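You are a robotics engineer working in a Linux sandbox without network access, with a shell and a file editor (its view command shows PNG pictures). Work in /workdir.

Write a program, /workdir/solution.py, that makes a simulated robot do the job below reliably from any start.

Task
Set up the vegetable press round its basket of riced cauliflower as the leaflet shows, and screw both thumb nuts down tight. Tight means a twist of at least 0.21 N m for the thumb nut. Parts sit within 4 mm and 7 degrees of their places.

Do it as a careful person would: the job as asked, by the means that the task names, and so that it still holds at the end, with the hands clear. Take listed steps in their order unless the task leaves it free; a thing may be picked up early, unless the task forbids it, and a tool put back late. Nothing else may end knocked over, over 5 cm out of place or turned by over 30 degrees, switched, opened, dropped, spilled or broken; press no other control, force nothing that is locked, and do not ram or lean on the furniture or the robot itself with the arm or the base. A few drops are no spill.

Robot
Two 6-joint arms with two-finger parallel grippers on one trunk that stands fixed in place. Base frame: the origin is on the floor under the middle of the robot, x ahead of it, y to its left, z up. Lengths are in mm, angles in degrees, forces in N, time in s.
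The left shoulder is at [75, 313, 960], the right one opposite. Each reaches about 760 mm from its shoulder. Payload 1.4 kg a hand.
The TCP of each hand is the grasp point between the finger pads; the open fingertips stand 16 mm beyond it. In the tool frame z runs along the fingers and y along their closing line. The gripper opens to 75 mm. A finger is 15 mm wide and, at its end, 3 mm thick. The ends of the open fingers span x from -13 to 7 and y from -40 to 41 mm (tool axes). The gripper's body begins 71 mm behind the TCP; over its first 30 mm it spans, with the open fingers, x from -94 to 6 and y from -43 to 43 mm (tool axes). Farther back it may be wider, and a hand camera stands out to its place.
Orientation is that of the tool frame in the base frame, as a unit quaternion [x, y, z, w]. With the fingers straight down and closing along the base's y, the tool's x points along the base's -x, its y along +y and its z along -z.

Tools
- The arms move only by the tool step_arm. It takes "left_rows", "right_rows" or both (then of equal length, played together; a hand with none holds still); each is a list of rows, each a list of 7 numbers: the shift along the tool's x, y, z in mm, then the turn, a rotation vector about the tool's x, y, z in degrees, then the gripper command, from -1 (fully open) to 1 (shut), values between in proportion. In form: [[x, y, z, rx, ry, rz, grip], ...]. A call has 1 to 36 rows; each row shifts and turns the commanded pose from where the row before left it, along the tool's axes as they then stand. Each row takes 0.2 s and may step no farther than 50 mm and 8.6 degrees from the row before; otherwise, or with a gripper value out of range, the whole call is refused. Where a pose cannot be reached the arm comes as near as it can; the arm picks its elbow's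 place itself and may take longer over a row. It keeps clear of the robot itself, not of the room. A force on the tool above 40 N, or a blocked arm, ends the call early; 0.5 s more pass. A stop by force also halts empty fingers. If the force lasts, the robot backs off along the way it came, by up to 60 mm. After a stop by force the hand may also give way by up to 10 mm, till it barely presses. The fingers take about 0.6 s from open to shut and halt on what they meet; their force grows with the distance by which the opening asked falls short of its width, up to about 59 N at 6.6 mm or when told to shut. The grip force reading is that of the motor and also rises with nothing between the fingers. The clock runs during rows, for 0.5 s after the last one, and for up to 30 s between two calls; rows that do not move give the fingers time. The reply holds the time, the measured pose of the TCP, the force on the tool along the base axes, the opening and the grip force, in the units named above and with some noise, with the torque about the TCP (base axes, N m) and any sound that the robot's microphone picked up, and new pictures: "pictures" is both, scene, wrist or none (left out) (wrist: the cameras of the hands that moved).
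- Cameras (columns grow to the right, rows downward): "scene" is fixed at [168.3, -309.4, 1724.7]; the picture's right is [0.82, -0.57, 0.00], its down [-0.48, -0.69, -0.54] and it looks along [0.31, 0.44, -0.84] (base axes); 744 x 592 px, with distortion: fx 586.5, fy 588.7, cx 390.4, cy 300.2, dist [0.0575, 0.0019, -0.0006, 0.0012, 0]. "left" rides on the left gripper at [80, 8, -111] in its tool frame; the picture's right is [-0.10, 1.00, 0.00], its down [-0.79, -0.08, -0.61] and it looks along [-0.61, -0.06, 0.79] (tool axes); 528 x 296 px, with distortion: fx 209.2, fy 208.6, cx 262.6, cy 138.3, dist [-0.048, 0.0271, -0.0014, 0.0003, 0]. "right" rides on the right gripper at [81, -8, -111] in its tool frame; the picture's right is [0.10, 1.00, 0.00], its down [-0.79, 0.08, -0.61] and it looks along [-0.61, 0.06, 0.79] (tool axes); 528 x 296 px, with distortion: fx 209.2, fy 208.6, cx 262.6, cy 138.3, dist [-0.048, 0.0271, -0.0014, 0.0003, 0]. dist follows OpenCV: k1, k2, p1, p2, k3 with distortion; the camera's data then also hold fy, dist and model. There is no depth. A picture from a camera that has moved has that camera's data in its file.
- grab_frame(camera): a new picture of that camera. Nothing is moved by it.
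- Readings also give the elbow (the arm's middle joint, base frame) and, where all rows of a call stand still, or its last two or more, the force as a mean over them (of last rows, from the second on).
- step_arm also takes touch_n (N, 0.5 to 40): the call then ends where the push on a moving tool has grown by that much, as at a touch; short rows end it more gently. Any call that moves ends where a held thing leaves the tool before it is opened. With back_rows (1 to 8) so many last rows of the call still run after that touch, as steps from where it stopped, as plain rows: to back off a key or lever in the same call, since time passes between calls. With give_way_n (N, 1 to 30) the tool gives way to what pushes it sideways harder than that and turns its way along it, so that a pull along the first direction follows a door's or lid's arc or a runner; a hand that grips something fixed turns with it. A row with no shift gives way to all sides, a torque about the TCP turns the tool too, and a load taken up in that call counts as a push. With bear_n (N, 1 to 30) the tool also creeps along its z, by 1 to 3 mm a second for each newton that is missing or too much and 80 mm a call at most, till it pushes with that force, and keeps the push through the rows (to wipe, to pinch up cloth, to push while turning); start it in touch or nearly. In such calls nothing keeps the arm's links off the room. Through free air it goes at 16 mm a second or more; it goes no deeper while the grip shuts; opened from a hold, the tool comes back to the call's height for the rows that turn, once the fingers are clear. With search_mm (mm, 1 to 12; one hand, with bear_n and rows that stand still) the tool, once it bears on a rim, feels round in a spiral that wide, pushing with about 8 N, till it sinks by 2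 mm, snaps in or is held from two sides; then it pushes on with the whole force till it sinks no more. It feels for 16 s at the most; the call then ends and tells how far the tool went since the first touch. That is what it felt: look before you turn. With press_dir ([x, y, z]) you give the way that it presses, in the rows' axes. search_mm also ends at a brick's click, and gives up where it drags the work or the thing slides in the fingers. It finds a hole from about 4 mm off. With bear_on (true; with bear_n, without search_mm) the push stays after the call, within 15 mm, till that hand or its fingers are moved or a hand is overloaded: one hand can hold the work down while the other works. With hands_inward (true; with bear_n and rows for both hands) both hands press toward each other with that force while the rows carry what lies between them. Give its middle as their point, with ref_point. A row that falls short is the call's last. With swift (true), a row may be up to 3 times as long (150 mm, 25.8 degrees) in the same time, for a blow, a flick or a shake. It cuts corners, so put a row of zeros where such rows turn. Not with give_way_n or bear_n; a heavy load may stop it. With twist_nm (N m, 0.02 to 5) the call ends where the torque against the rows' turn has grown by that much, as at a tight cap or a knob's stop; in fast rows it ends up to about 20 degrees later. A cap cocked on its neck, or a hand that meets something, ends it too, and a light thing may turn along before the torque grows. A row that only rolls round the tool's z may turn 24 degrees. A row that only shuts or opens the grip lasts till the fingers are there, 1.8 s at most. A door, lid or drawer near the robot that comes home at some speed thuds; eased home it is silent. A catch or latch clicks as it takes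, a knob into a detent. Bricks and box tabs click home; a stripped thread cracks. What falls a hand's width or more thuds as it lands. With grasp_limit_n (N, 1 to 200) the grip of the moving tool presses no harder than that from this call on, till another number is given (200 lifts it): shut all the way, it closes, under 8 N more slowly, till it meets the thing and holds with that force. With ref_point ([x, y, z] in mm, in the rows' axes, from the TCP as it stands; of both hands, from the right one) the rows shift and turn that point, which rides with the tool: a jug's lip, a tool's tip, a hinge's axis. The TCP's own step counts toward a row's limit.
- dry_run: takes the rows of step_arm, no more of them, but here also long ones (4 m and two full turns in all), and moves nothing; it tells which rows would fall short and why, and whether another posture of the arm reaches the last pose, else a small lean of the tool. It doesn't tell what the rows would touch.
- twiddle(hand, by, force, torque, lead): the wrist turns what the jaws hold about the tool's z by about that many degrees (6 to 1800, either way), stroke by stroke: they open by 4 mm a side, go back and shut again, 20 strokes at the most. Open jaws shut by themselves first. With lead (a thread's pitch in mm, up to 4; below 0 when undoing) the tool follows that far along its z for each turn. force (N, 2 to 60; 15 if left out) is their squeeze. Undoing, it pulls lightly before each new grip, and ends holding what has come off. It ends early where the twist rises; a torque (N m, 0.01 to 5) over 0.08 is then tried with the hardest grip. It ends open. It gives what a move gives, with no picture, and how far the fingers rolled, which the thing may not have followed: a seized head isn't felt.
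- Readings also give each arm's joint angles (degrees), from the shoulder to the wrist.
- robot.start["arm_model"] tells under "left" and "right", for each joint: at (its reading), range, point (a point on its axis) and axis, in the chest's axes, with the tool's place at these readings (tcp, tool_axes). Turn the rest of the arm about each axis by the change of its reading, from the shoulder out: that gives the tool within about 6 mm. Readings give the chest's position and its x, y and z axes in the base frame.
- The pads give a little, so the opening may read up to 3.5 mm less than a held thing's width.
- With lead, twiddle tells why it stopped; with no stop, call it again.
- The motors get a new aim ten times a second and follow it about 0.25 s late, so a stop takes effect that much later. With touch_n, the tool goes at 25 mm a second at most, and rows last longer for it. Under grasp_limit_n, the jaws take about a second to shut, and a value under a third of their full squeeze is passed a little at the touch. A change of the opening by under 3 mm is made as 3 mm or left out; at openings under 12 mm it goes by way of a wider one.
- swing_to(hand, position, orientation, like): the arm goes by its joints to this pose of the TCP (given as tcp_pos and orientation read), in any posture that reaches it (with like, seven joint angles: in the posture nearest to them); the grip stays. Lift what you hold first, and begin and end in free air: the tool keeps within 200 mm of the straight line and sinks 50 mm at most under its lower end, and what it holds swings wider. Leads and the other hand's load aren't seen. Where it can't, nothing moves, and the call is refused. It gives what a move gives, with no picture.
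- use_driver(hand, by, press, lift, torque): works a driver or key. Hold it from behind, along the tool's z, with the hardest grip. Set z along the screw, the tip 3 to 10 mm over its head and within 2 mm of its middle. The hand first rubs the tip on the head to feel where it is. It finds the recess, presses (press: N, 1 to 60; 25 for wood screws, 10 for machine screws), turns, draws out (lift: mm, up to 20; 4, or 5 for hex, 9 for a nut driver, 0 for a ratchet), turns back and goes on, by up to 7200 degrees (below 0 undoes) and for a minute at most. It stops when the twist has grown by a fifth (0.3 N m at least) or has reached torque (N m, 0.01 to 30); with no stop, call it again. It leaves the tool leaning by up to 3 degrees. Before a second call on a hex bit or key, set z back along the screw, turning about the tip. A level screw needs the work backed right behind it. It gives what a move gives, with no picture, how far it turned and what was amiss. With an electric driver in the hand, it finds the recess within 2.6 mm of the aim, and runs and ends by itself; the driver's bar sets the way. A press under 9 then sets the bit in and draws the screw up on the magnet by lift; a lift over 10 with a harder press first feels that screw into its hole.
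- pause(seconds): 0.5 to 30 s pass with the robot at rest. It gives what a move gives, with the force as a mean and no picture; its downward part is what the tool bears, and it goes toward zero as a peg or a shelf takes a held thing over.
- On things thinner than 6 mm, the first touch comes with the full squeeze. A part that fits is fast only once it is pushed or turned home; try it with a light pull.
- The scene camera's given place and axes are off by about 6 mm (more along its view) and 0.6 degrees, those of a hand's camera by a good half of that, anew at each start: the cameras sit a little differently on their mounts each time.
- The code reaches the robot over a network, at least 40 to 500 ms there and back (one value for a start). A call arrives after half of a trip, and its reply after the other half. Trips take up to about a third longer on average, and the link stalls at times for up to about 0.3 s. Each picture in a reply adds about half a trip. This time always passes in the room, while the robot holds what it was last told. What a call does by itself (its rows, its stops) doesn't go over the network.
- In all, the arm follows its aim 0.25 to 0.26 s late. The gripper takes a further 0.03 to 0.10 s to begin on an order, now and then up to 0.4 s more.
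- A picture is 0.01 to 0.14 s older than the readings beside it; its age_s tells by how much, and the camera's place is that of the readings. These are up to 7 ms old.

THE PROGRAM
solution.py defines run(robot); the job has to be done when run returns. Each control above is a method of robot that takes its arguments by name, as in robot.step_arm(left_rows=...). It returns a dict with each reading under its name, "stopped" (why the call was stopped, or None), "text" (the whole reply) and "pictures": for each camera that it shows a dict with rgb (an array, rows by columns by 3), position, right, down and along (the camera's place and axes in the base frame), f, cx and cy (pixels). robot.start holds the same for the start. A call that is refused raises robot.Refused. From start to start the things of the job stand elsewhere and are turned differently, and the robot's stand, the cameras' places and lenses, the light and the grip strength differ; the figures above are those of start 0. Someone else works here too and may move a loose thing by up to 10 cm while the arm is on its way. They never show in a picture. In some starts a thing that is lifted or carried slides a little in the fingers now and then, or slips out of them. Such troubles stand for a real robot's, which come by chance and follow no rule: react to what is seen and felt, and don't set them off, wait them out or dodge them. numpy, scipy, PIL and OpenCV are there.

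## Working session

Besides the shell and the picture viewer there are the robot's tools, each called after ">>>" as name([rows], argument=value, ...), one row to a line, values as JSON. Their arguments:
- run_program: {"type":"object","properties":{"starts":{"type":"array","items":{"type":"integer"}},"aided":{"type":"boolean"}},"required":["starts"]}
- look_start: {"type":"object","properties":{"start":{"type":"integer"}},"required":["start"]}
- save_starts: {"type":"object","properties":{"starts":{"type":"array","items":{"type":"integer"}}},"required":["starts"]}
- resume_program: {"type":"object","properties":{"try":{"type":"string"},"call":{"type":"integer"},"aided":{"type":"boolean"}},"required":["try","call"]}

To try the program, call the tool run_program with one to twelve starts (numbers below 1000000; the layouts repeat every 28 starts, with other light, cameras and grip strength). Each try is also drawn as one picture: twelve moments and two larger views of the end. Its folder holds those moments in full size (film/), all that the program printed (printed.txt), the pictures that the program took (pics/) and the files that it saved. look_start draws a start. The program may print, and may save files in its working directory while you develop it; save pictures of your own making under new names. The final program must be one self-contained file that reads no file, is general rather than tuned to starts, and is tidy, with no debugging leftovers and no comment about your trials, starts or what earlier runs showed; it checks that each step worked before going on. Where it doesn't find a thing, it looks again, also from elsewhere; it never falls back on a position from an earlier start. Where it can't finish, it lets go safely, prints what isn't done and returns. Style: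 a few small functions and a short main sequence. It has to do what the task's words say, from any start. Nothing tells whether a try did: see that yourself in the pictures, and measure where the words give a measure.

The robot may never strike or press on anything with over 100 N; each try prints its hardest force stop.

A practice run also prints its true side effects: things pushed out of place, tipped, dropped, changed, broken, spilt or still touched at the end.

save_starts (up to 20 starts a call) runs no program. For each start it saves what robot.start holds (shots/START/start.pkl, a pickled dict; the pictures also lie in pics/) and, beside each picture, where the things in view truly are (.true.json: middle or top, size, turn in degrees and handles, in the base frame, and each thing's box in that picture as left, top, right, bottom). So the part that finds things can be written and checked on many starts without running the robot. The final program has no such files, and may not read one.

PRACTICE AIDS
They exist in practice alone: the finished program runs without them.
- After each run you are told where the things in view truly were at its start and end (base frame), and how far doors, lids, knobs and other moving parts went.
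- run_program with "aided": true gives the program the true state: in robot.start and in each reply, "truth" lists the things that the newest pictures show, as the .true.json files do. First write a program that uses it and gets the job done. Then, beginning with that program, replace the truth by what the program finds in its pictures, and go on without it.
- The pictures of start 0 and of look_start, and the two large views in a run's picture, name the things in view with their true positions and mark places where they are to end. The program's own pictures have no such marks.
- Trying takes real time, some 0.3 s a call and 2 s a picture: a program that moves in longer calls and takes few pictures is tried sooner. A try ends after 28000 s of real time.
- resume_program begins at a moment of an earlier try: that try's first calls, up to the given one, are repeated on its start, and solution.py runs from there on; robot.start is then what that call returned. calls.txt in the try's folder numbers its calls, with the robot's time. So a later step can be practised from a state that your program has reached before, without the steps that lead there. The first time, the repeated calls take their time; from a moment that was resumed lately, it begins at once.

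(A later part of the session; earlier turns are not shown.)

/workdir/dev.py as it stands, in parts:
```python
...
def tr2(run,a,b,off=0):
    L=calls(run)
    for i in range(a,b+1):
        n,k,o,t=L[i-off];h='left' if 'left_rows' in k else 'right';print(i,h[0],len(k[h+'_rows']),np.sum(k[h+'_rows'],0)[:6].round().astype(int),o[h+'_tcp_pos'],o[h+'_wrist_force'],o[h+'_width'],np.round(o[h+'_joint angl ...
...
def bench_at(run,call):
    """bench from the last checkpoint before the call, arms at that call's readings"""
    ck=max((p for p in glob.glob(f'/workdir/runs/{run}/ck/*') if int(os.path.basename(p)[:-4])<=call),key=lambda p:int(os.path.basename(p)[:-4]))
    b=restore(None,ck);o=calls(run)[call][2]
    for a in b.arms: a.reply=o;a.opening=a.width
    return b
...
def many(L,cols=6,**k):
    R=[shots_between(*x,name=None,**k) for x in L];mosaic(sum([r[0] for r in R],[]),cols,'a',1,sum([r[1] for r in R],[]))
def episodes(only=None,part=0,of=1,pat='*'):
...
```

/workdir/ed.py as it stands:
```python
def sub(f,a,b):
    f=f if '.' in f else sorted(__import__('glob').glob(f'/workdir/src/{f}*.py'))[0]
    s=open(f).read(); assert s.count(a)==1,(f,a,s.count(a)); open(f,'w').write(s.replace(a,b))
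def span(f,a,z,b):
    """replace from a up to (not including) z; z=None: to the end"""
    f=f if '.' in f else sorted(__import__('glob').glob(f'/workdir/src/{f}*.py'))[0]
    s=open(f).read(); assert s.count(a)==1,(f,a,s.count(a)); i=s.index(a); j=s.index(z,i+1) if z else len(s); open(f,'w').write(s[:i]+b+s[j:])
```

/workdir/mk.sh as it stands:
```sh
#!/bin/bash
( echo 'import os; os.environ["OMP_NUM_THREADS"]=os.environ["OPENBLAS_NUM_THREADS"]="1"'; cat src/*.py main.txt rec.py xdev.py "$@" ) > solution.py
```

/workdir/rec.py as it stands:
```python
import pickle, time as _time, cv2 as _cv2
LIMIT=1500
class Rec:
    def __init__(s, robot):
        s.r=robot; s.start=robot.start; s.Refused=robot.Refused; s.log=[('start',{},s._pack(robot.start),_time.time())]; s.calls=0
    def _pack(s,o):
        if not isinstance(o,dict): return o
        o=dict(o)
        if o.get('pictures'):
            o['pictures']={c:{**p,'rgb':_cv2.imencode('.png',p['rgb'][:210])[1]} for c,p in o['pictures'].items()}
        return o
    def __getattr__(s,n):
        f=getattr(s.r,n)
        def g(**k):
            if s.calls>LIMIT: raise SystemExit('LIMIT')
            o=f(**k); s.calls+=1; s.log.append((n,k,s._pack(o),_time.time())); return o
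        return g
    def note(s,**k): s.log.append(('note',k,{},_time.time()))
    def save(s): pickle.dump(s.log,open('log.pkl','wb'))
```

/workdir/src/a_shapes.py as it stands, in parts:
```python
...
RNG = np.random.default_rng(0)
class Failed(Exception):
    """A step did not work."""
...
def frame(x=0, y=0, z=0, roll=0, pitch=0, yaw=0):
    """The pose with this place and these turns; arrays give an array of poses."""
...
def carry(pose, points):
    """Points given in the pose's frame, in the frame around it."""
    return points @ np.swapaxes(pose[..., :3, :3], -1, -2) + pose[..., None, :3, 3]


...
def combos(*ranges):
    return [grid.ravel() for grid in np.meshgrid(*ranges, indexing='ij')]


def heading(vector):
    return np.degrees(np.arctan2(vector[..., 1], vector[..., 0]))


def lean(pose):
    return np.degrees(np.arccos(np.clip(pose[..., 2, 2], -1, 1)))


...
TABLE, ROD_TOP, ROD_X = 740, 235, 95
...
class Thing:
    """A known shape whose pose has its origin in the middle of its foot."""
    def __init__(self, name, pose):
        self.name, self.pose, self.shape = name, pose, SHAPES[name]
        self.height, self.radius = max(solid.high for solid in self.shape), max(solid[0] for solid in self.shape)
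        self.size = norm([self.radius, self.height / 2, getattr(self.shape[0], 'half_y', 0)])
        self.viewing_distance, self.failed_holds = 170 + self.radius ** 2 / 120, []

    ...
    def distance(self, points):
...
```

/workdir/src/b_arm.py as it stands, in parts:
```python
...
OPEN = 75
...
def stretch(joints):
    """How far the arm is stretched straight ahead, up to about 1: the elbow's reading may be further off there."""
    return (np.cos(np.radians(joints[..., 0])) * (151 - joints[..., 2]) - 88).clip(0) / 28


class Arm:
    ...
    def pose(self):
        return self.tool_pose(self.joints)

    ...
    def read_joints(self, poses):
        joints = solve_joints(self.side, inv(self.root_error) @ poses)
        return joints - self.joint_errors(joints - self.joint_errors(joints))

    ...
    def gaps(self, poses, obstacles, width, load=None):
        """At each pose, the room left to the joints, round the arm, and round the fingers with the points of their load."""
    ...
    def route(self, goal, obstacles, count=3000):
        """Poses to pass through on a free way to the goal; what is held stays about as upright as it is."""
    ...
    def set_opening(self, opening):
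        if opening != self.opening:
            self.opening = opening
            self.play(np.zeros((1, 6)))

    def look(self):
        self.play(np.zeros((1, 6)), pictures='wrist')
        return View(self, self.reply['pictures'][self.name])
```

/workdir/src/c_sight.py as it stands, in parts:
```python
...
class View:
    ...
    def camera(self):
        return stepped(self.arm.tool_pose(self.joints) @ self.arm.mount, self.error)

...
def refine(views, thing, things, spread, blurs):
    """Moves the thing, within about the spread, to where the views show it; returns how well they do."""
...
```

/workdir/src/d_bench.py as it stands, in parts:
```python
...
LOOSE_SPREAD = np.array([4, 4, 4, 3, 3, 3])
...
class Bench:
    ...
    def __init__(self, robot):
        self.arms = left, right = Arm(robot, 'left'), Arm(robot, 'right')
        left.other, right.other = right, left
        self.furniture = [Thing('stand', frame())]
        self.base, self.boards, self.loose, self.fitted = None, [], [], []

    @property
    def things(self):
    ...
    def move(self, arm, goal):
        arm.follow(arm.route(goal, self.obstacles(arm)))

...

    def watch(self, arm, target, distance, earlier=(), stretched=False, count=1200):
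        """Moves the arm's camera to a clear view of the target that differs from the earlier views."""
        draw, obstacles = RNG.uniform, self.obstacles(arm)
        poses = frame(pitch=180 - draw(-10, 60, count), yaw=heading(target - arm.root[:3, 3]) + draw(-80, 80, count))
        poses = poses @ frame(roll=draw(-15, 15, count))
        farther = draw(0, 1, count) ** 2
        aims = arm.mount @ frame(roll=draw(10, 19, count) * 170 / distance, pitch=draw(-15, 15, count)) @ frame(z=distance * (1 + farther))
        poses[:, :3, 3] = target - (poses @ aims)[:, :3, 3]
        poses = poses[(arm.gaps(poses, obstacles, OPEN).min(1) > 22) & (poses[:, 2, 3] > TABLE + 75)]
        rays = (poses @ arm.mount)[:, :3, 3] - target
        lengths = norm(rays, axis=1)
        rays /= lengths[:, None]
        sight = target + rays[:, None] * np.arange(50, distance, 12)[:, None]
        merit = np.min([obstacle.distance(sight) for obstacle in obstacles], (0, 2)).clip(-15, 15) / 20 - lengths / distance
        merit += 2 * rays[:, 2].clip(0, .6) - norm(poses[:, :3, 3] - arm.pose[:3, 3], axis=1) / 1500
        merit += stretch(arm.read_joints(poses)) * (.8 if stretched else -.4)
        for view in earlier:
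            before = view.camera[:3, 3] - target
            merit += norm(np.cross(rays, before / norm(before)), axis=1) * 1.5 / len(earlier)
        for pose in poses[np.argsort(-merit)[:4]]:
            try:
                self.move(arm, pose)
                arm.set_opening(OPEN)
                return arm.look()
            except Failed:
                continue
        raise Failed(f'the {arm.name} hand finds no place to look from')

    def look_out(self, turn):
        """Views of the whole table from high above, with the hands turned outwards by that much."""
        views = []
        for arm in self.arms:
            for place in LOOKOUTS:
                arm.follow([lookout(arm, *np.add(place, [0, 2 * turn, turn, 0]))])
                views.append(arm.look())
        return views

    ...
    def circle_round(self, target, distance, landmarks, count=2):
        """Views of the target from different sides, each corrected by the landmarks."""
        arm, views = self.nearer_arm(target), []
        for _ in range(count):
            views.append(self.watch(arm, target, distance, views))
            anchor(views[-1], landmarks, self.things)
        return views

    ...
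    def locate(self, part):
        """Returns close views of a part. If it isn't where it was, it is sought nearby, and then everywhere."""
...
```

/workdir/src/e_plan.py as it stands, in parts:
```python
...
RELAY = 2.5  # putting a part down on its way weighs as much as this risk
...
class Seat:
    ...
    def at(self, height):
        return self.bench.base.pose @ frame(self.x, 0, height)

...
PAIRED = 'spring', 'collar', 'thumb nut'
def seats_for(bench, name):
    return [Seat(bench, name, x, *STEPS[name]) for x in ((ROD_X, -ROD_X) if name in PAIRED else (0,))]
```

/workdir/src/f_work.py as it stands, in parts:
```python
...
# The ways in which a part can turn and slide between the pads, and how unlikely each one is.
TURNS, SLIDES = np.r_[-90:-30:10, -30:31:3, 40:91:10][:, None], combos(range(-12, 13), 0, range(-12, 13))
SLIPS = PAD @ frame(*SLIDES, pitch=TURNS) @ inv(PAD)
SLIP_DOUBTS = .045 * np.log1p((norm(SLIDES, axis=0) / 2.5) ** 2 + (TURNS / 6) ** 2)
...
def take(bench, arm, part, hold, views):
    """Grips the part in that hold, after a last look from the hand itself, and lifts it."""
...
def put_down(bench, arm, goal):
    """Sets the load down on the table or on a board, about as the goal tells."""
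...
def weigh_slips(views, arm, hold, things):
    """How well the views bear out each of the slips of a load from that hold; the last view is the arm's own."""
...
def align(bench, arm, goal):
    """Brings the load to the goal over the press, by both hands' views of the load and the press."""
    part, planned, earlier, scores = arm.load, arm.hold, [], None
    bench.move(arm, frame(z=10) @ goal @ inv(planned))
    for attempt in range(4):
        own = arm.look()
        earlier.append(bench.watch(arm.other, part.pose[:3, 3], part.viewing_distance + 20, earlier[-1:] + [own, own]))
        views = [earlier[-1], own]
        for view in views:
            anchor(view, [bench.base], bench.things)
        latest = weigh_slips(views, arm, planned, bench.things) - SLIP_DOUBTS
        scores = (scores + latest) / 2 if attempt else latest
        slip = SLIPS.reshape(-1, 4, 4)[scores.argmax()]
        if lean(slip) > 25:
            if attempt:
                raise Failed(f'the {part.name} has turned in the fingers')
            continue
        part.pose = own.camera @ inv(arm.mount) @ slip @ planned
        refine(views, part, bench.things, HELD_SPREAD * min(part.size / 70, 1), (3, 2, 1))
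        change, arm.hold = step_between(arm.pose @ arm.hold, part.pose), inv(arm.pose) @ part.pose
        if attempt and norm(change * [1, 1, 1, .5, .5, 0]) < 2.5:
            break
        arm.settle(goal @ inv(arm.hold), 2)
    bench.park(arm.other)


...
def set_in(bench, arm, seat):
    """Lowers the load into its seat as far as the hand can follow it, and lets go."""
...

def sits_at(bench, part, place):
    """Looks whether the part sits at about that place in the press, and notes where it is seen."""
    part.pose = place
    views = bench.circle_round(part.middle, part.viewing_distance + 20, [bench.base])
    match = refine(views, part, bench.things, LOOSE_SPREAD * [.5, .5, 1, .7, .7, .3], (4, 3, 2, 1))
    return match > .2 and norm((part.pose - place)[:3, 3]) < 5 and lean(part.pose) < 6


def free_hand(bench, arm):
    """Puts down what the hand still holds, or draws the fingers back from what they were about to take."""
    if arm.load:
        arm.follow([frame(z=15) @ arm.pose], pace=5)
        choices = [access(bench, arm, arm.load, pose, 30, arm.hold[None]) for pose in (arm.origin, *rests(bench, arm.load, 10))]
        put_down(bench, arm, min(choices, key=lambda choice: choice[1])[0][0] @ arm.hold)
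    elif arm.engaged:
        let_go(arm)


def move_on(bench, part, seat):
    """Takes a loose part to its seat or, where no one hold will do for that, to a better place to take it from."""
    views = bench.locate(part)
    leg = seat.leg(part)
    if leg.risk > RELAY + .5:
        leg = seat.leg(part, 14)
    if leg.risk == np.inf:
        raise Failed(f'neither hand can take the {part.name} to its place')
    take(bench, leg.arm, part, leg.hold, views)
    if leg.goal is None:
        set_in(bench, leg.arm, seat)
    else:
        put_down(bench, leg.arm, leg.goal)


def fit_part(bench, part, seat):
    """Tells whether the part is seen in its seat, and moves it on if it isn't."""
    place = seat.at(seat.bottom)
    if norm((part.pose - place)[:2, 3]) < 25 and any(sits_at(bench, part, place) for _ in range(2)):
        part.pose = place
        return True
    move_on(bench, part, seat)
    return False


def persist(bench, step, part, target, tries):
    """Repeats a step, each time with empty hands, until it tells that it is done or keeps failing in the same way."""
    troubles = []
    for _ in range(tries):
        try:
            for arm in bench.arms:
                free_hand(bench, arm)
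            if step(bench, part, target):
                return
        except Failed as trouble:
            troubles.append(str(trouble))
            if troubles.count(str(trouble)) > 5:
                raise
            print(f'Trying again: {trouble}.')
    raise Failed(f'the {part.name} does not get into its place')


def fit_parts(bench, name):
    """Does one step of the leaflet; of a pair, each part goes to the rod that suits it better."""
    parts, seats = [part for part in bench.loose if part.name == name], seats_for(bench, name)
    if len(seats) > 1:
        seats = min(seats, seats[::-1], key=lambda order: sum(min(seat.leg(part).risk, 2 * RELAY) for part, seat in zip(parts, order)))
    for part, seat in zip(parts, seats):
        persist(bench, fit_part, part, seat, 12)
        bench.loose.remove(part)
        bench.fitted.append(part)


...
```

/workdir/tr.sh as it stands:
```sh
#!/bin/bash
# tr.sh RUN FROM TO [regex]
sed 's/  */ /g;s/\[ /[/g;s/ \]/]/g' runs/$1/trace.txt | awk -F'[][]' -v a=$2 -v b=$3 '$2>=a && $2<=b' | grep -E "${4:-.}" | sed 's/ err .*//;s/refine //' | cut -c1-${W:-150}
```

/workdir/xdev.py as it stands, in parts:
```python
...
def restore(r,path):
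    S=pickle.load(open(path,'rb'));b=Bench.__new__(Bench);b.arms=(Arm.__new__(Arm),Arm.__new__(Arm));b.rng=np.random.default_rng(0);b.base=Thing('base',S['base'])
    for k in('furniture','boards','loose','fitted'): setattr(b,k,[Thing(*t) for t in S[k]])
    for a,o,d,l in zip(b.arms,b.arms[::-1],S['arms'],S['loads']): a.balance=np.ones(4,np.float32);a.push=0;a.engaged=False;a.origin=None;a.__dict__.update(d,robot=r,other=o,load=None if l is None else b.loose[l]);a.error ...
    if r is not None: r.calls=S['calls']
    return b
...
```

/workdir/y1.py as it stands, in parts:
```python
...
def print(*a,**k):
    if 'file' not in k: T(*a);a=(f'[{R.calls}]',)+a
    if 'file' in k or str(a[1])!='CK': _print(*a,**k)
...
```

```bash
cd /workdir; ./tr.sh 034_start290 255 600 | grep -v "spot\|inspect" | head -60; echo; ./tr.sh 034_start294 160 330 | grep -v "spot\|inspect" | head -50
```

```text
[259] sits_at 0.55 [0.43 0.61] d [0.7 -0.5 -0.8] [-0.8 0.3 -0.] lean 0.9
[259] CK 259 pusher block
[259] == cross bar
[264] take cross bar right tilt -10 [297. -235. 757.] 0
[267] take 0.64 [0.62 0.48 0.74] d [-0.1 0.9 -0.3] [-0.1 -0. 0.] lean 0.5
[273] width 35.5 [0.5 0. -0.5]
[274] ! ['stopped in row 4 (right hand): the held thing left the tool; the commanded pose is now the measured one']
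[274] Trying again: the cross bar has slipped out of the fingers.
[281] take cross bar left tilt 30 [360. -183. 757.] 0
[285] take 0.66 [0.62 0.59 0.66] d [-0.1 -0.1 1.1] [0.4 -0.1 0.1] lean 0.4
[293] width 35.5 [-0.3 0. -0.3]
[297] align 0.57 [0.54 0.54] d [-0.9 0.4 0.2] [0.6 0.2 -0.1] lean 0.8
[301] align 0.58 [0.54 0.53] d [-1. 0.5 0.2] [1. 0.2 -0.1] lean 0.3
[306] lower feel_in 11.9 left -0.7 3 calls [0.5 0.3 -0.7] [332. 187.5 965.3]
[317] lower set_in 65.3 left 0.9 11 calls [0.5 0.3 0.9] [332.4 187.7 900.9]
[324] sits_at 0.47 [0.33 0.58] d [1.1 0.4 -0.9] [1.7 -0.2 -0.] lean 1.8
[324] CK 324 cross bar
[324] == spring
[329] take spring right tilt 40 [625. -46. 758.] 1
[332] take 0.47 [0.47 0.45 0.4] d [-0.3 -0.3 -0.2] [-0.1 -1. 0.] lean 0.4
[344] width 16.8 [0.6 0. -0.6]
[346] Trying again: the left hand finds no place to look from.
[351] lower put_down 8.8 left -1.5 2 calls [-0.3 0.2 -1.5] [367.6 -154.6 746.5]
[358] take spring right tilt 40 [368. -157. 765.] 2
[361] take 0.33 [0.24 0.38 0.31] d [-0.4 -0. 0.] [0.1 0.2 0.] lean 2.4
[368] width 16.5 [0.2 0. -0.2]
[370] Trying again: the left hand finds no place to look from.
[376] lower put_down 8.1 left -1.5 2 calls [1. 0.6 -1.5] [385. -140.9 746.5]
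[383] take spring right tilt 40 [386. -141. 766.] 0
[386] take 0.36 [0.33 0.34 0.35] d [-0. 0.2 0.2] [0.3 -0.5 0.] lean 0.4
[394] width 16.8 [0. 0. -0.1]
[398] align 0.24 [-0.04 0.44] d [-0.1 -0.3 0.] [0.4 0.6 -0.] lean 4.7
[401] Trying again: the left hand finds no place to look from.
[408] lower put_down 8.2 left 0.8 2 calls [0.1 0.9 0.8] [397.3 -146.3 748.8]
[416] take spring right tilt 40 [400. -152. 764.] 1
[419] take 0.35 [0.34 0.34 0.33] d [-0.7 0.4 1.] [-0.5 -0.6 0.] lean 0.9
[427] width 17.0 [0.6 0. -0.5]
[429] Trying again: the left hand finds no place to look from.
[438] lower put_down 7.8 left -1.1 3 calls [0.5 -0.6 -1.1] [400.2 -152.6 747.]
[445] take spring right tilt 40 [400. -152. 766.] 0
[448] take 0.34 [0.37 0.26 0.32] d [-0.9 -0.4 -0.2] [0.1 0.1 -0.] lean 0.3
[455] width 16.2 [0.2 0. -0.6]
[457] Trying again: the left hand finds no place to look from.
[465] lower put_down 8.3 left 1.3 5 calls [-0.1 0.4 1.5] [399.9 -156. 749.5]
[472] take spring right tilt 40 [400. -155. 765.] 1
[475] take 0.36 [0.36 0.32 0.33] d [-0.3 0.2 0.4] [0.5 -0.4 0.] lean 0.3
[483] width 16.0 [0. 0. -0.1]
[484] ! ['heard: thud', 'stopped in row 8 (right hand): the held thing left the tool; the commanded pose is now the measured one']
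[484] Trying again: the spring has slipped out of the fingers.
[501] take spring left tilt 65 [334. 37. 748.] 92
[504] take 0.28 [0.31 0.29 0.17] d [0.4 0.1 -0.9] [0.5 -0.5 0.] lean 91.3
[515] width 16.0 [-1.5 0. 2.7]
[520] align 0.28 [0.19 0.33] d [0.2 -0.2 0.7] [0.3 -0.8 0.] lean 2.7
[524] align 0.3 [0.25 0.32] d [-0.2 0.6 1.] [0.1 -0.7 0.] lean 0.4
[530] lower feel_in 12.0 left 11.5 3 calls [0.2 -0.9 11.1] [239.3 207.2 977.2]
[539] lower feel_in 11.7 left 11.5 3 calls [-0.1 -1.5 11.2] [238.4 207.6 977.4]
[544] lower feel_in 12.2 left 11.3 3 calls [0.9 -0.1 11.1] [240.8 210.3 977.2]
[549] lower feel_in 11.9 left 11.2 3 calls [-0. -0.9 11.] [237.8 209. 977.2]
[555] lower feel_in 11.8 left 11.3 3 calls [0. -1.5 11.] [240.5 206.8 977.1]
[561] lower feel_in 11.7 left 0.8 4 calls [0.8 -1.1 0.8] [237.9 206.3 967.]

[164] take basket right tilt 40 [612. -133. 785.] 0
[167] take 0.55 [0.55 0.43 0.62] d [0.2 0.8 0.3] [-0.1 0.1 0.1] lean 0.4
[178] width 4.8 [-0.6 0. -0.4]
[182] align 0.53 [0.48 0.55] d [-0. -2.1 0.3] [-0.4 0.3 -0.1] lean 3.2
[191] align 0.5 [0.48 0.48] d [-0.4 -4.2 0.4] [-0.6 0.5 -0.1] lean 0.2
[197] lower feel_in 11.7 left -2.9 2 calls [-1.2 -0.5 -2.9] [462. 170.3 786.2]
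[199] lower set_in 6.1 left -0.4 2 calls [-0.1 0.1 -0.4] [462.3 170.5 779.6]
[206] sits_at 0.53 [0.49 0.54] d [-1.5 0.9 0.] [0.2 -0.4 0.] lean 0.5
[206] CK 206 basket
[206] == press plate
[212] take press plate left tilt 40 [395. -142. 765.] 0
[216] take 0.53 [0.44 0.52 0.55] d [0.6 -0.2 -0.1] [-0. -0.3 -0.] lean 0.2
[225] width 21.0 [-0.4 0. 0.6]
[229] align 0.53 [0.44 0.57] d [-0. 2.9 0.5] [0. 2.3 0.] lean 0.4
[235] align 0.53 [0.45 0.58] d [0. 3.1 0.5] [0.2 2.5 -0.] lean 0.2
[247] lower feel_in 11.8 left -3.3 3 calls [-2.3 0.8 -3.3] [461. 171.8 838.7]
[249] lower set_in 8.7 left -1.3 2 calls [-0.8 0.3 -1.3] [460.5 172.1 828.7]
[256] sits_at 0.49 [0.44 0.5] d [-2.6 0.7 -1.6] [-0.2 -0.2 0.] lean 0.3
[256] CK 256 press plate
[256] == pusher block
[260] take pusher block left tilt 20 [331. 376. 777.] 1
[263] take 0.63 [0.61 0.53 0.65] d [-0.4 2.1 -0.] [0.1 0.1 -0.] lean 0.8
[272] width 40.5 [0.5 0. 0.1]
[276] align 0.32 [0.22 0.39] d [-0.1 0.4 -1.] [-0. 2. -0.] lean 0.7
[287] align 0.24 [0.14 0.31] d [-0. 0.2 -0.2] [-0.2 1.3 0.] lean 0.5
[294] lower feel_in 12.4 left 10.3 4 calls [0. -0.6 10.7] [463.8 170.2 865.7]
[301] lower feel_in 12.2 left 10.3 4 calls [0.1 -0.7 10.3] [463.9 171.5 865.3]
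[310] lower feel_in 11.8 left 10.2 4 calls [0.8 0.1 10.9] [462.8 171.4 865.9]
[317] lower feel_in 11.3 left 10.8 3 calls [-0.5 0.1 10.4] [464.7 170.9 865.4]
[324] lower feel_in 11.6 left 10.0 4 calls [0.6 0.1 10.4] [463. 169.2 865.4]
```

```bash
cd /workdir && ./tr.sh 034_start290 562 600 | head -8; ./tr.sh 034_start294 325 600 | grep -v "spot\|inspect" | cut -c1-100 | head -40; W=400 ./tr.sh 034_start294 0 100 '\] \[-?[0-9]' | tail -1; cat > t0.py <<'E'
from dev import *
many([('034_start294',250,290),('034_start290',562,585),('034_start290',516,525)],cols=7,size=200,tags=('align','sits_at'))
E
python3 t0.py
```

```text
[565] lower set_in 21.8 left 0.5 4 calls [0.5 -0.6 0.5] [238.6 205.9 945.6]
[572] sits_at 0.45 [0.42 0.43] d [-1.7 0.9 -6.9] [-0.1 0.4 0.] lean 0.5
[576] sits_at 0.44 [0.41 0.43] d [-1.3 0.9 -5.1] [-0.4 -0.5 -0.] lean 0.7
[580] inspect 0.5 [0.46 0.49] d [-0.6 -0.9 -1.9] [-1.2 1.4 0.3] lean 1.8
[580] spot spring 2 2500 0.13 [238. 198. 779.] 88
[586] spot spring 3 13042 0.35 [437. 364. 767.] 2
[590] inspect 0.33 [0.3 0.32] d [14.3 -5.8 -2.7] [1. 0.1 0.] lean 1.4
[590] spot spring 2 2500 0.26 [442. 371. 766.] 5
[331] lower feel_in 12.0 left 10.0 4 calls [0.5 0.5 10.5] [465. 173.6 865.5]
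[338] lower feel_in 12.4 left 10.2 4 calls [-0.5 0.5 10.6] [464.8 169.4 865.6]
[345] lower feel_in 11.4 left 10.1 4 calls [0.3 0. 12.7] [461.4 170.5 867.7]
[352] lower feel_in 11.9 left 10.3 4 calls [-0.8 -0.4 10.6] [465.8 170.7 865.6]
[359] lower feel_in 12.1 left 10.2 4 calls [-0.3 -0.2 10.3] [462.6 173.2 865.4]
[366] lower feel_in 11.7 left 10.8 3 calls [0.3 0.5 10.8] [464.3 168.4 865.8]
[376] lower feel_in 11.2 left 10.3 3 calls [-0.8 0.3 11.4] [466.3 172.2 866.4]
[384] lower feel_in 12.2 left 10.0 4 calls [0.5 -0.1 10.3] [462.1 168.1 865.3]
[392] lower feel_in 12.8 left 10.4 4 calls [-0.9 -0.1 10.2] [466. 168.8 865.3]
[401] lower feel_in 11.9 left 10.8 3 calls [0.8 -0.5 10.5] [461.5 171.9 865.5]
[409] lower feel_in 12.3 left 10.4 4 calls [-0.1 -0.5 10.8] [463.4 174.1 865.8]
[417] lower feel_in 11.6 left 10.7 3 calls [-0.6 0. 10.5] [467.1 170.9 865.5]
[429] lower feel_in 12.1 left 10.0 4 calls [0.2 0.4 11.2] [460.6 169.8 866.2]
[436] lower feel_in 12.2 left 10.1 4 calls [-0.5 -0.9 10.7] [459.5 172. 865.7]
[446] lower feel_in 12.0 left 10.2 4 calls [-0.5 0.2 10.4] [464.2 167.1 865.4]
[457] lower feel_in 12.1 left 9.7 4 calls [0.5 -0.1 10.2] [467.8 174.3 865.2]
[470] lower feel_in 12.9 left 10.1 4 calls [2.1 0. 10.5] [462.9 174.9 865.5]
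[482] lower feel_in 11.3 left 9.9 4 calls [0.3 -0.1 10.2] [467.1 168.2 865.2]
[495] lower feel_in 13.0 left 10.4 4 calls [0.1 -0.2 11.2] [460. 174. 866.2]
[506] lower feel_in 12.3 left 9.9 4 calls [0.5 -0.9 10.6] [460.3 166.6 865.6]
[507] Trying again: the pusher block does not go in.
[515] lower put_down 22.2 left 19.7 4 calls [-10.6 -8.5 19.7] [416.1 438.9 767.7]
[522] take pusher block left tilt 80 [433. 427. 768.] 91
[525] take 0.47 [0.38 0.3 0.64] d [-1.1 1. -1.3] [0.2 0.2 -0.] lean 91.0
[533] width 40.5 [1.6 0. 2.2]
[537] align 0.46 [0.22 0.57] d [-0.9 1.9 -1.] [0.2 1.3 0.] lean 0.5
[541] align 0.48 [0.37 0.54] d [0.6 0.1 -0.4] [0.5 -1.6 -0.] lean 0.4
[551] lower feel_in 12.8 left 0.1 4 calls [1.3 0.4 0.1] [465.4 171.6 855.1]
[556] lower set_in 15.1 left 7.9 5 calls [2.1 0.6 8.7] [467.6 172.2 848.7]
[563] sits_at 0.12 [0.2 0.03] d [-4.7 -1.6 -13.2] [1.6 0.9 0.] lean 1.8
[567] sits_at 0.04 [0.01 0.06] d [-0.5 -0.1 -0.2] [-1. 0.4 0.] lean 1.1
[97] lower set_in -0.9 left -0.9 0 calls [0. 0. -0.9] [463.7 171.5 769.1]
```

View /workdir/v/a.png

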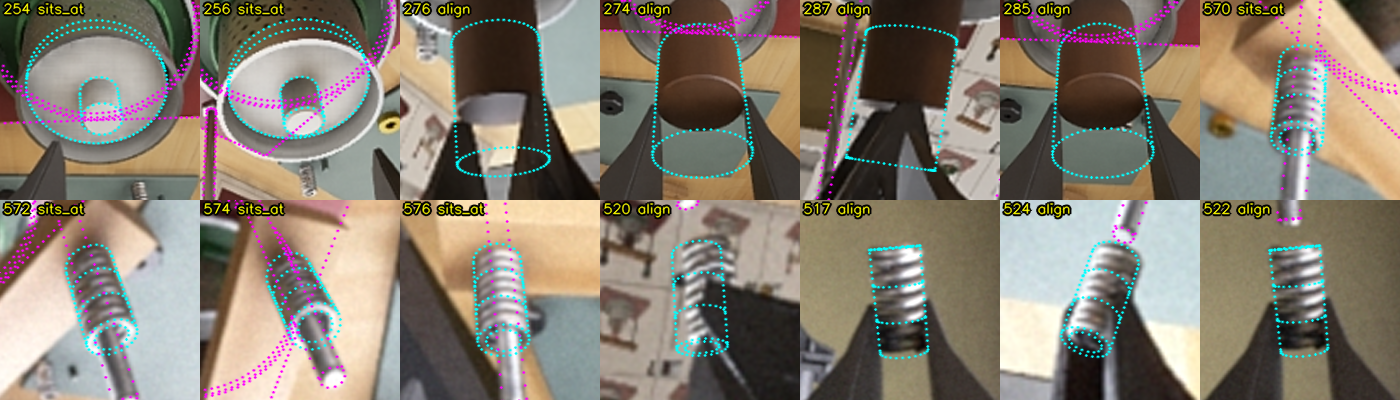

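```bash
cd /workdir && cat > t0.py <<'E'
from dev import *
tr2('034_start290',344,347);tr2('034_start290',395,402)
b=bench_at('034_start290',346);a=b.arms[0];target=a.other.pose[:3,3]-[0,0,30];distance=190;count=5000
draw, obstacles = RNG.uniform, b.obstacles(a)
poses = frame(pitch=180 - draw(-10, 60, count), yaw=heading(target - a.root[:3, 3]) + draw(-80, 80, count))
poses = poses @ frame(roll=draw(-15, 15, count))
farther = draw(0, 1, count) ** 2
aims = a.mount @ frame(roll=draw(10, 19, count) * 170 / distance, pitch=draw(-15, 15, count)) @ frame(z=distance * (1 + farther))
poses[:, :3, 3] = target - (poses @ aims)[:, :3, 3]
g=a.gaps(poses, obstacles, OPEN);print(target,(g>22).mean(0),(g>22).all(1).mean(),(a.gaps(poses, obstacles[:-1], OPEN)>22).all(1).mean(), a.gaps(a.pose[None],obstacles,OPEN))
E
python3 t0.py
```

```text
344 r 4 [-27   0 -28   0   0   0] [617.4, -47.7, 798.0] [2.4, 0.7, -1.3] 16.8 [25 60  0 63 15 92  2] 
345 r 14 [ -73  430 -235  -31    1  -32] [233.2, 206.2, 1026.7] [-0.6, -0.2, -0.1] 16.8 [72 34  0 57 49 93  3] 
346 r 1 [0 0 0 0 0 0] [233.2, 206.3, 1026.5] [-0.9, -1.7, -2.8] 16.8 [72 34  0 57 49 93  3] 
347 r 4 [ -7  -1 -11   0   1  -1] [233.6, 205.6, 1041.1] [-1.1, -4.2, -2.6] 16.8 [72 35  0 51 54 93  3] 
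395 r 13 [-385  198   55   16    0   21] [230.2, 207.4, 1023.6] [-1.4, -3.4, -1.2] 16.8 [72 34  0 58 48 93  3] 
396 r 1 [0 0 0 0 0 0] [230.2, 207.4, 1023.7] [0.0, -2.9, -0.5] 16.8 [72 34  0 58 48 93  3] 
397 l 13 [  57 -149  -45   35  -30   58] [126.5, 252.5, 1053.9] [-0.8, 0.0, -0.3] 75.0 [ 33 -62   0 119  83  88  -2] 
398 l 1 [0 0 0 0 0 0] [126.4, 252.3, 1053.8] [-0.2, 0.1, 0.3] 75.0 [ 32 -62   0 119  83  88  -3] 
399 r 1 [ 7 -4  6  1  5  0] [233.2, 204.9, 1015.9] [-1.2, -4.9, -2.3] 16.8 [72 40  0 46 58 93  3] 
400 r 1 [-6 -2 -8  0 -2  1] [235.3, 204.8, 1017.9] [-0.8, -3.3, -2.3] 16.8 [72 40  0 46 58 93  3] 
401 r 1 [0 0 0 0 0 0] [235.4, 205.1, 1018.4] [1.4, 1.8, 0.4] 16.8 [72 40  0 46 58 93  3] 
402 r 3 [-3  0 -4  0  2 -1] [235.3, 204.0, 1031.5] [-1.6, -3.4, -2.5] 16.8 [72 42  0 40 63 93  3] 
[236.32 202.58 991.06] [0.11 0.   0.  ] 0.0002 0.0964 [[38.09 66.75 86.69]]
```

```bash
cd /workdir && cat > /tmp/e.py <<'E'
from ed import *
span('d','    def watch(self','    def look_out','''    def viewpoints(self, arm, target, distance, freedom):
        """Free poses of the tool from which its camera faces the target; with more freedom they are farther off and more askance."""
        draw, count = RNG.uniform, 1200 * freedom ** 2
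        poses = frame(pitch=180 - draw(-10, 60, count), yaw=heading(target - arm.root[:3, 3]) + draw(-80, 80, count))
        poses = poses @ frame(roll=draw(-15, 15, count) * freedom)
        aims = arm.mount @ frame(roll=draw(10, 19, count) * 170 / distance, pitch=draw(-14, 14, count) * freedom)
        poses[:, :3, 3] = target - (poses @ aims @ frame(z=distance * (1 + draw(0, 1, count) ** (2 / freedom))))[:, :3, 3]
        return poses[(arm.gaps(poses, self.obstacles(arm), OPEN).min(1) > 26 - 4 * freedom) & (poses[:, 2, 3] > TABLE + 75)]

    def watch(self, arm, target, distance, earlier=(), stretched=False):
        """Moves the arm's camera to a clear view of the target that differs from the earlier views."""
        for freedom in (1, 2, 3):
            poses = self.viewpoints(arm, target, distance, freedom)
            if len(poses) < 3 * (3 - freedom):
                continue
            rays = (poses @ arm.mount)[:, :3, 3] - target
            lengths = norm(rays, axis=1)
            rays /= lengths[:, None]
            sight = target + rays[:, None] * np.arange(50, distance, 12)[:, None]
            merit = np.min([obstacle.distance(sight) for obstacle in self.obstacles(arm)], (0, 2)).clip(-15, 15) / 20 - lengths / distance
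            merit += 2 * rays[:, 2].clip(0, .6) - norm(poses[:, :3, 3] - arm.pose[:3, 3], axis=1) / 1500
            merit += stretch(arm.read_joints(poses)) * (.8 if stretched else -.4)
            for view in earlier:
                before = view.camera[:3, 3] - target
                merit += norm(np.cross(rays, before / norm(before)), axis=1) * 1.5 / len(earlier)
            for pose in poses[np.argsort(-merit)[:2]]:
                with suppress(Failed):
                    self.move(arm, pose)
                    arm.set_opening(OPEN)
                    return arm.look()
        raise Failed(f'the {arm.name} hand finds no place to look from')

''')
E
python3 /tmp/e.py; cat > t0.py <<'E'
from dev import *
b=bench_at('034_start290',346);a=b.arms[0];target=a.other.pose[:3,3]-[0,0,30]
for f in (1,2,3):
    t=time.time();P=b.viewpoints(a,target,190,f);print(len(P),time.time()-t,P[:3,:3,3],carry(inv(P[:3]@a.mount),target[None])[:,0])
b.move=lambda a,p:print(p[:3,3],len(a.route(p,b.obstacles(a))));a.set_opening=lambda x:0;a.look=lambda:0
for _ in range(3): b.watch(a,target,190)
try: b.watch(a,target+[2000,0,0],190)
except Failed as e: print(e)
E
python3 t0.py
```

```text
0 0.06168985366821289 [] []
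6 0.12181282043457031 [[ 254.17  314.15 1031.52]
 [ 242.71  317.5  1005.97]
 [ 243.55  329.21 1051.77]] [[ -90.35  -57.06  196.05]
 [ -89.4   -40.74  202.15]
 [-109.83  -57.09  208.07]]
96 0.19619536399841309 [[  79.47  178.76 1018.91]
 [ 246.98  357.13  946.55]
 [ 345.87  310.42 1075.89]] [[ 139.99  -60.96  172.98]
 [-154.61  -40.45  176.73]
 [-162.4   -60.85  181.33]]
[190.59 307.33 994.1 ] 1
[ 234.5   312.98 1008.96] 1
[174.49 277.71 998.48] 1
the left hand finds no place to look from
```

```bash
cd /workdir && cat > /tmp/e.py <<'E'
from ed import *
sub('f','''        own = arm.look()
        earlier.append(bench.watch(arm.other, part.pose[:3, 3], part.viewing_distance + 20, earlier[-1:] + [own, own]))
        views = [earlier[-1], own]
        for view in views:''','''        own = arm.look()
        earlier, views = views[:-1] + [own, own], [own]
        with suppress(Failed):
            views.insert(0, bench.watch(arm.other, part.pose[:3, 3], part.viewing_distance + 20, earlier))
        for view in views:''')
sub('f','part, planned, earlier, scores = ','part, planned, views, scores = ')
sub('f','''TURNS, SLIDES = np.r_[-90:-30:10, -30:31:3, 40:91:10][:, None], combos(range(-12, 13), 0, range(-12, 13))
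''','''TURNS, SHIFTS = np.r_[-90:-30:10, -30:31:3, 40:91:10][:, None], np.r_[-26:-8:1.5, -8:8, 8:27:1.5]
SLIDES = combos(SHIFTS, 0, SHIFTS)
''')
span('f','def sits_at(','def free_hand','''def sits_at(bench, part, place):
    """Looks whether the part sits at about that place in the press, and notes where it is seen."""
    part.pose, sway = place, 1 + (part.name in PAIRED)  # the cross bar's ends go up and down until the nuts hold them
    views = bench.circle_round(part.middle, part.viewing_distance + 20, [bench.base])
    match = refine(views, part, bench.things, LOOSE_SPREAD * [.5, .5, 1, .7, .7, .3], (4, 3, 2, 1))
    return match > .2 and norm((part.pose - place)[:3, 3] / [1, 1, sway]) < 5 and lean(part.pose) < 6


''')
span('f','def move_on(','def persist','''def move_on(bench, part, seat):
    """Takes a loose part to its seat or, where no one hold will do for that, to a better place to take it from."""
    views = bench.locate(part)
    leg = seat.leg(part)
    if leg.risk > RELAY + .5:
        leg = seat.leg(part, 14)
    if leg.risk == np.inf:
        raise Failed(f'neither hand can take the {part.name} to its place')
    take(bench, leg.arm, part, leg.hold, views)
    if leg.goal is None:
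        bench.disturbed = True
        set_in(bench, leg.arm, seat)
        bench.disturbed = False
    else:
        put_down(bench, leg.arm, leg.goal)


def fit_part(bench, part, seat):
    """Tells whether the part is seen in its seat, and moves it on if it isn't. After a mishap at the press, the part before it is checked first."""
    place = seat.at(seat.bottom)
    if norm((part.pose - place)[:2, 3]) < 25 and any(sits_at(bench, part, place) for _ in range(2)):
        part.pose = place
        return True
    if bench.disturbed and bench.fitted:
        bench.disturbed = False
        bench.loose.append(bench.fitted.pop())
        install(bench, bench.loose[-1])
    move_on(bench, part, seat)
    return False


''')
sub('f','''    for part, seat in zip(parts, seats):
        persist(bench, fit_part, part, seat, 12)
        bench.loose.remove(part)
        bench.fitted.append(part)
''','''    for part, seat in zip(parts, seats):
        part.seat = seat
        install(bench, part)
''')
sub('f','''def fit_parts(''','''def install(bench, part):
    persist(bench, fit_part, part, part.seat, 12)
    bench.loose.remove(part)
    bench.fitted.append(part)


def fit_parts(''')
sub('a','self.viewing_distance, self.failed_holds = 170 + self.radius ** 2 / 120, []','self.viewing_distance, self.failed_holds, self.seat = 170 + self.radius ** 2 / 120, [], None')
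sub('d','''        self.base, self.boards, self.loose, self.fitted = None, [], [], []
''','''        self.base, self.boards, self.loose, self.fitted = None, [], [], []
        self.disturbed = False  # whether the last fitted part may have been knocked out of its seat
''')
sub('xdev.py',"    if r is not None: r.calls","""    b.disturbed=False
    for t in b.fitted: t.seat=min(seats_for(b,t.name),key=lambda s:norm(s.at(s.bottom)-t.pose))
    if r is not None: r.calls""")
E
python3 /tmp/e.py; python3 h0.py 034 | tr '\n' ' '; cat > t0.py <<'E'
from dev import *
print(SHIFTS,len(SHIFTS))
for run,call,n,hold,T,pairs in episodes(None,int(sys.argv[1]),2,'03[34]*'):
    o=[]
    for k,(P,V) in enumerate(pairs[:2]):
        a=V[-1].arm;a.load=p=Thing(n,P);t=time.time();s=weigh_slips(V,a,hold,T)-SLIP_DOUBTS;S=(S+s)/2 if k else s
        i,j=np.unravel_index(S.argmax(),S.shape);o.append([SLIDES[0][j],SLIDES[2][j],TURNS[i,0],S.max(),time.time()-t])
    if abs(np.array(o)[:,:3]/[1,1,2]).max()>5 or S.max()<.35: print(run,call,n,*np.array(o))
E
python3 t0.py 0 > o0.txt & python3 t0.py 1; wait; cat o0.txt
```

```text
034_start281 12 034_start283 12 034_start285 12 034_start286 12 034_start288 12 034_start290 8 034_start294 6 034_start298 12 [-26.  -24.5 -23.  -21.5 -20.  -18.5 -17.  -15.5 -14.  -12.5 -11.   -9.5  -8.   -7.   -6.   -5.   -4.   -3.   -2.   -1.    0.    1.    2.    3.    4.    5.    6.    7.    8.    9.5  11.   12.5  14.
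  15.5  17.   18.5  20.   21.5  23.   24.5  26. ] 41
033_start274 502 spring [ 1.   -5.    3.    0.33  0.93] [ 1.   -5.    3.    0.32  0.92]
034_start290 398 spring [-1.    0.   -3.    0.25  0.98]
[-26.  -24.5 -23.  -21.5 -20.  -18.5 -17.  -15.5 -14.  -12.5 -11.   -9.5  -8.   -7.   -6.   -5.   -4.   -3.   -2.   -1.    0.    1.    2.    3.    4.    5.    6.    7.    8.    9.5  11.   12.5  14.
  15.5  17.   18.5  20.   21.5  23.   24.5  26. ] 41
033_start241 569 collar [-6.    9.5   9.    0.43  0.53] [-3.    0.   -3.    0.38  0.51]
033_start241 1109 collar [-2.    3.    6.    0.23  0.62] [-2.    4.    6.    0.23  0.59]
034_start294 276 pusher block [ 8.   26.    0.    0.9   1.05] [ 8.   26.    0.    0.84  1.11]
```

```bash
cd /workdir && sed -i 's/np.r_\[-26:-8:1.5, -8:8, 8:27:1.5\]/np.r_[-32:-8:2, -8:8, 8:33:2]/' src/f_work.py && ./mk.sh y1.py && python3 -m py_compile solution.py
```

```text
(no output)
```

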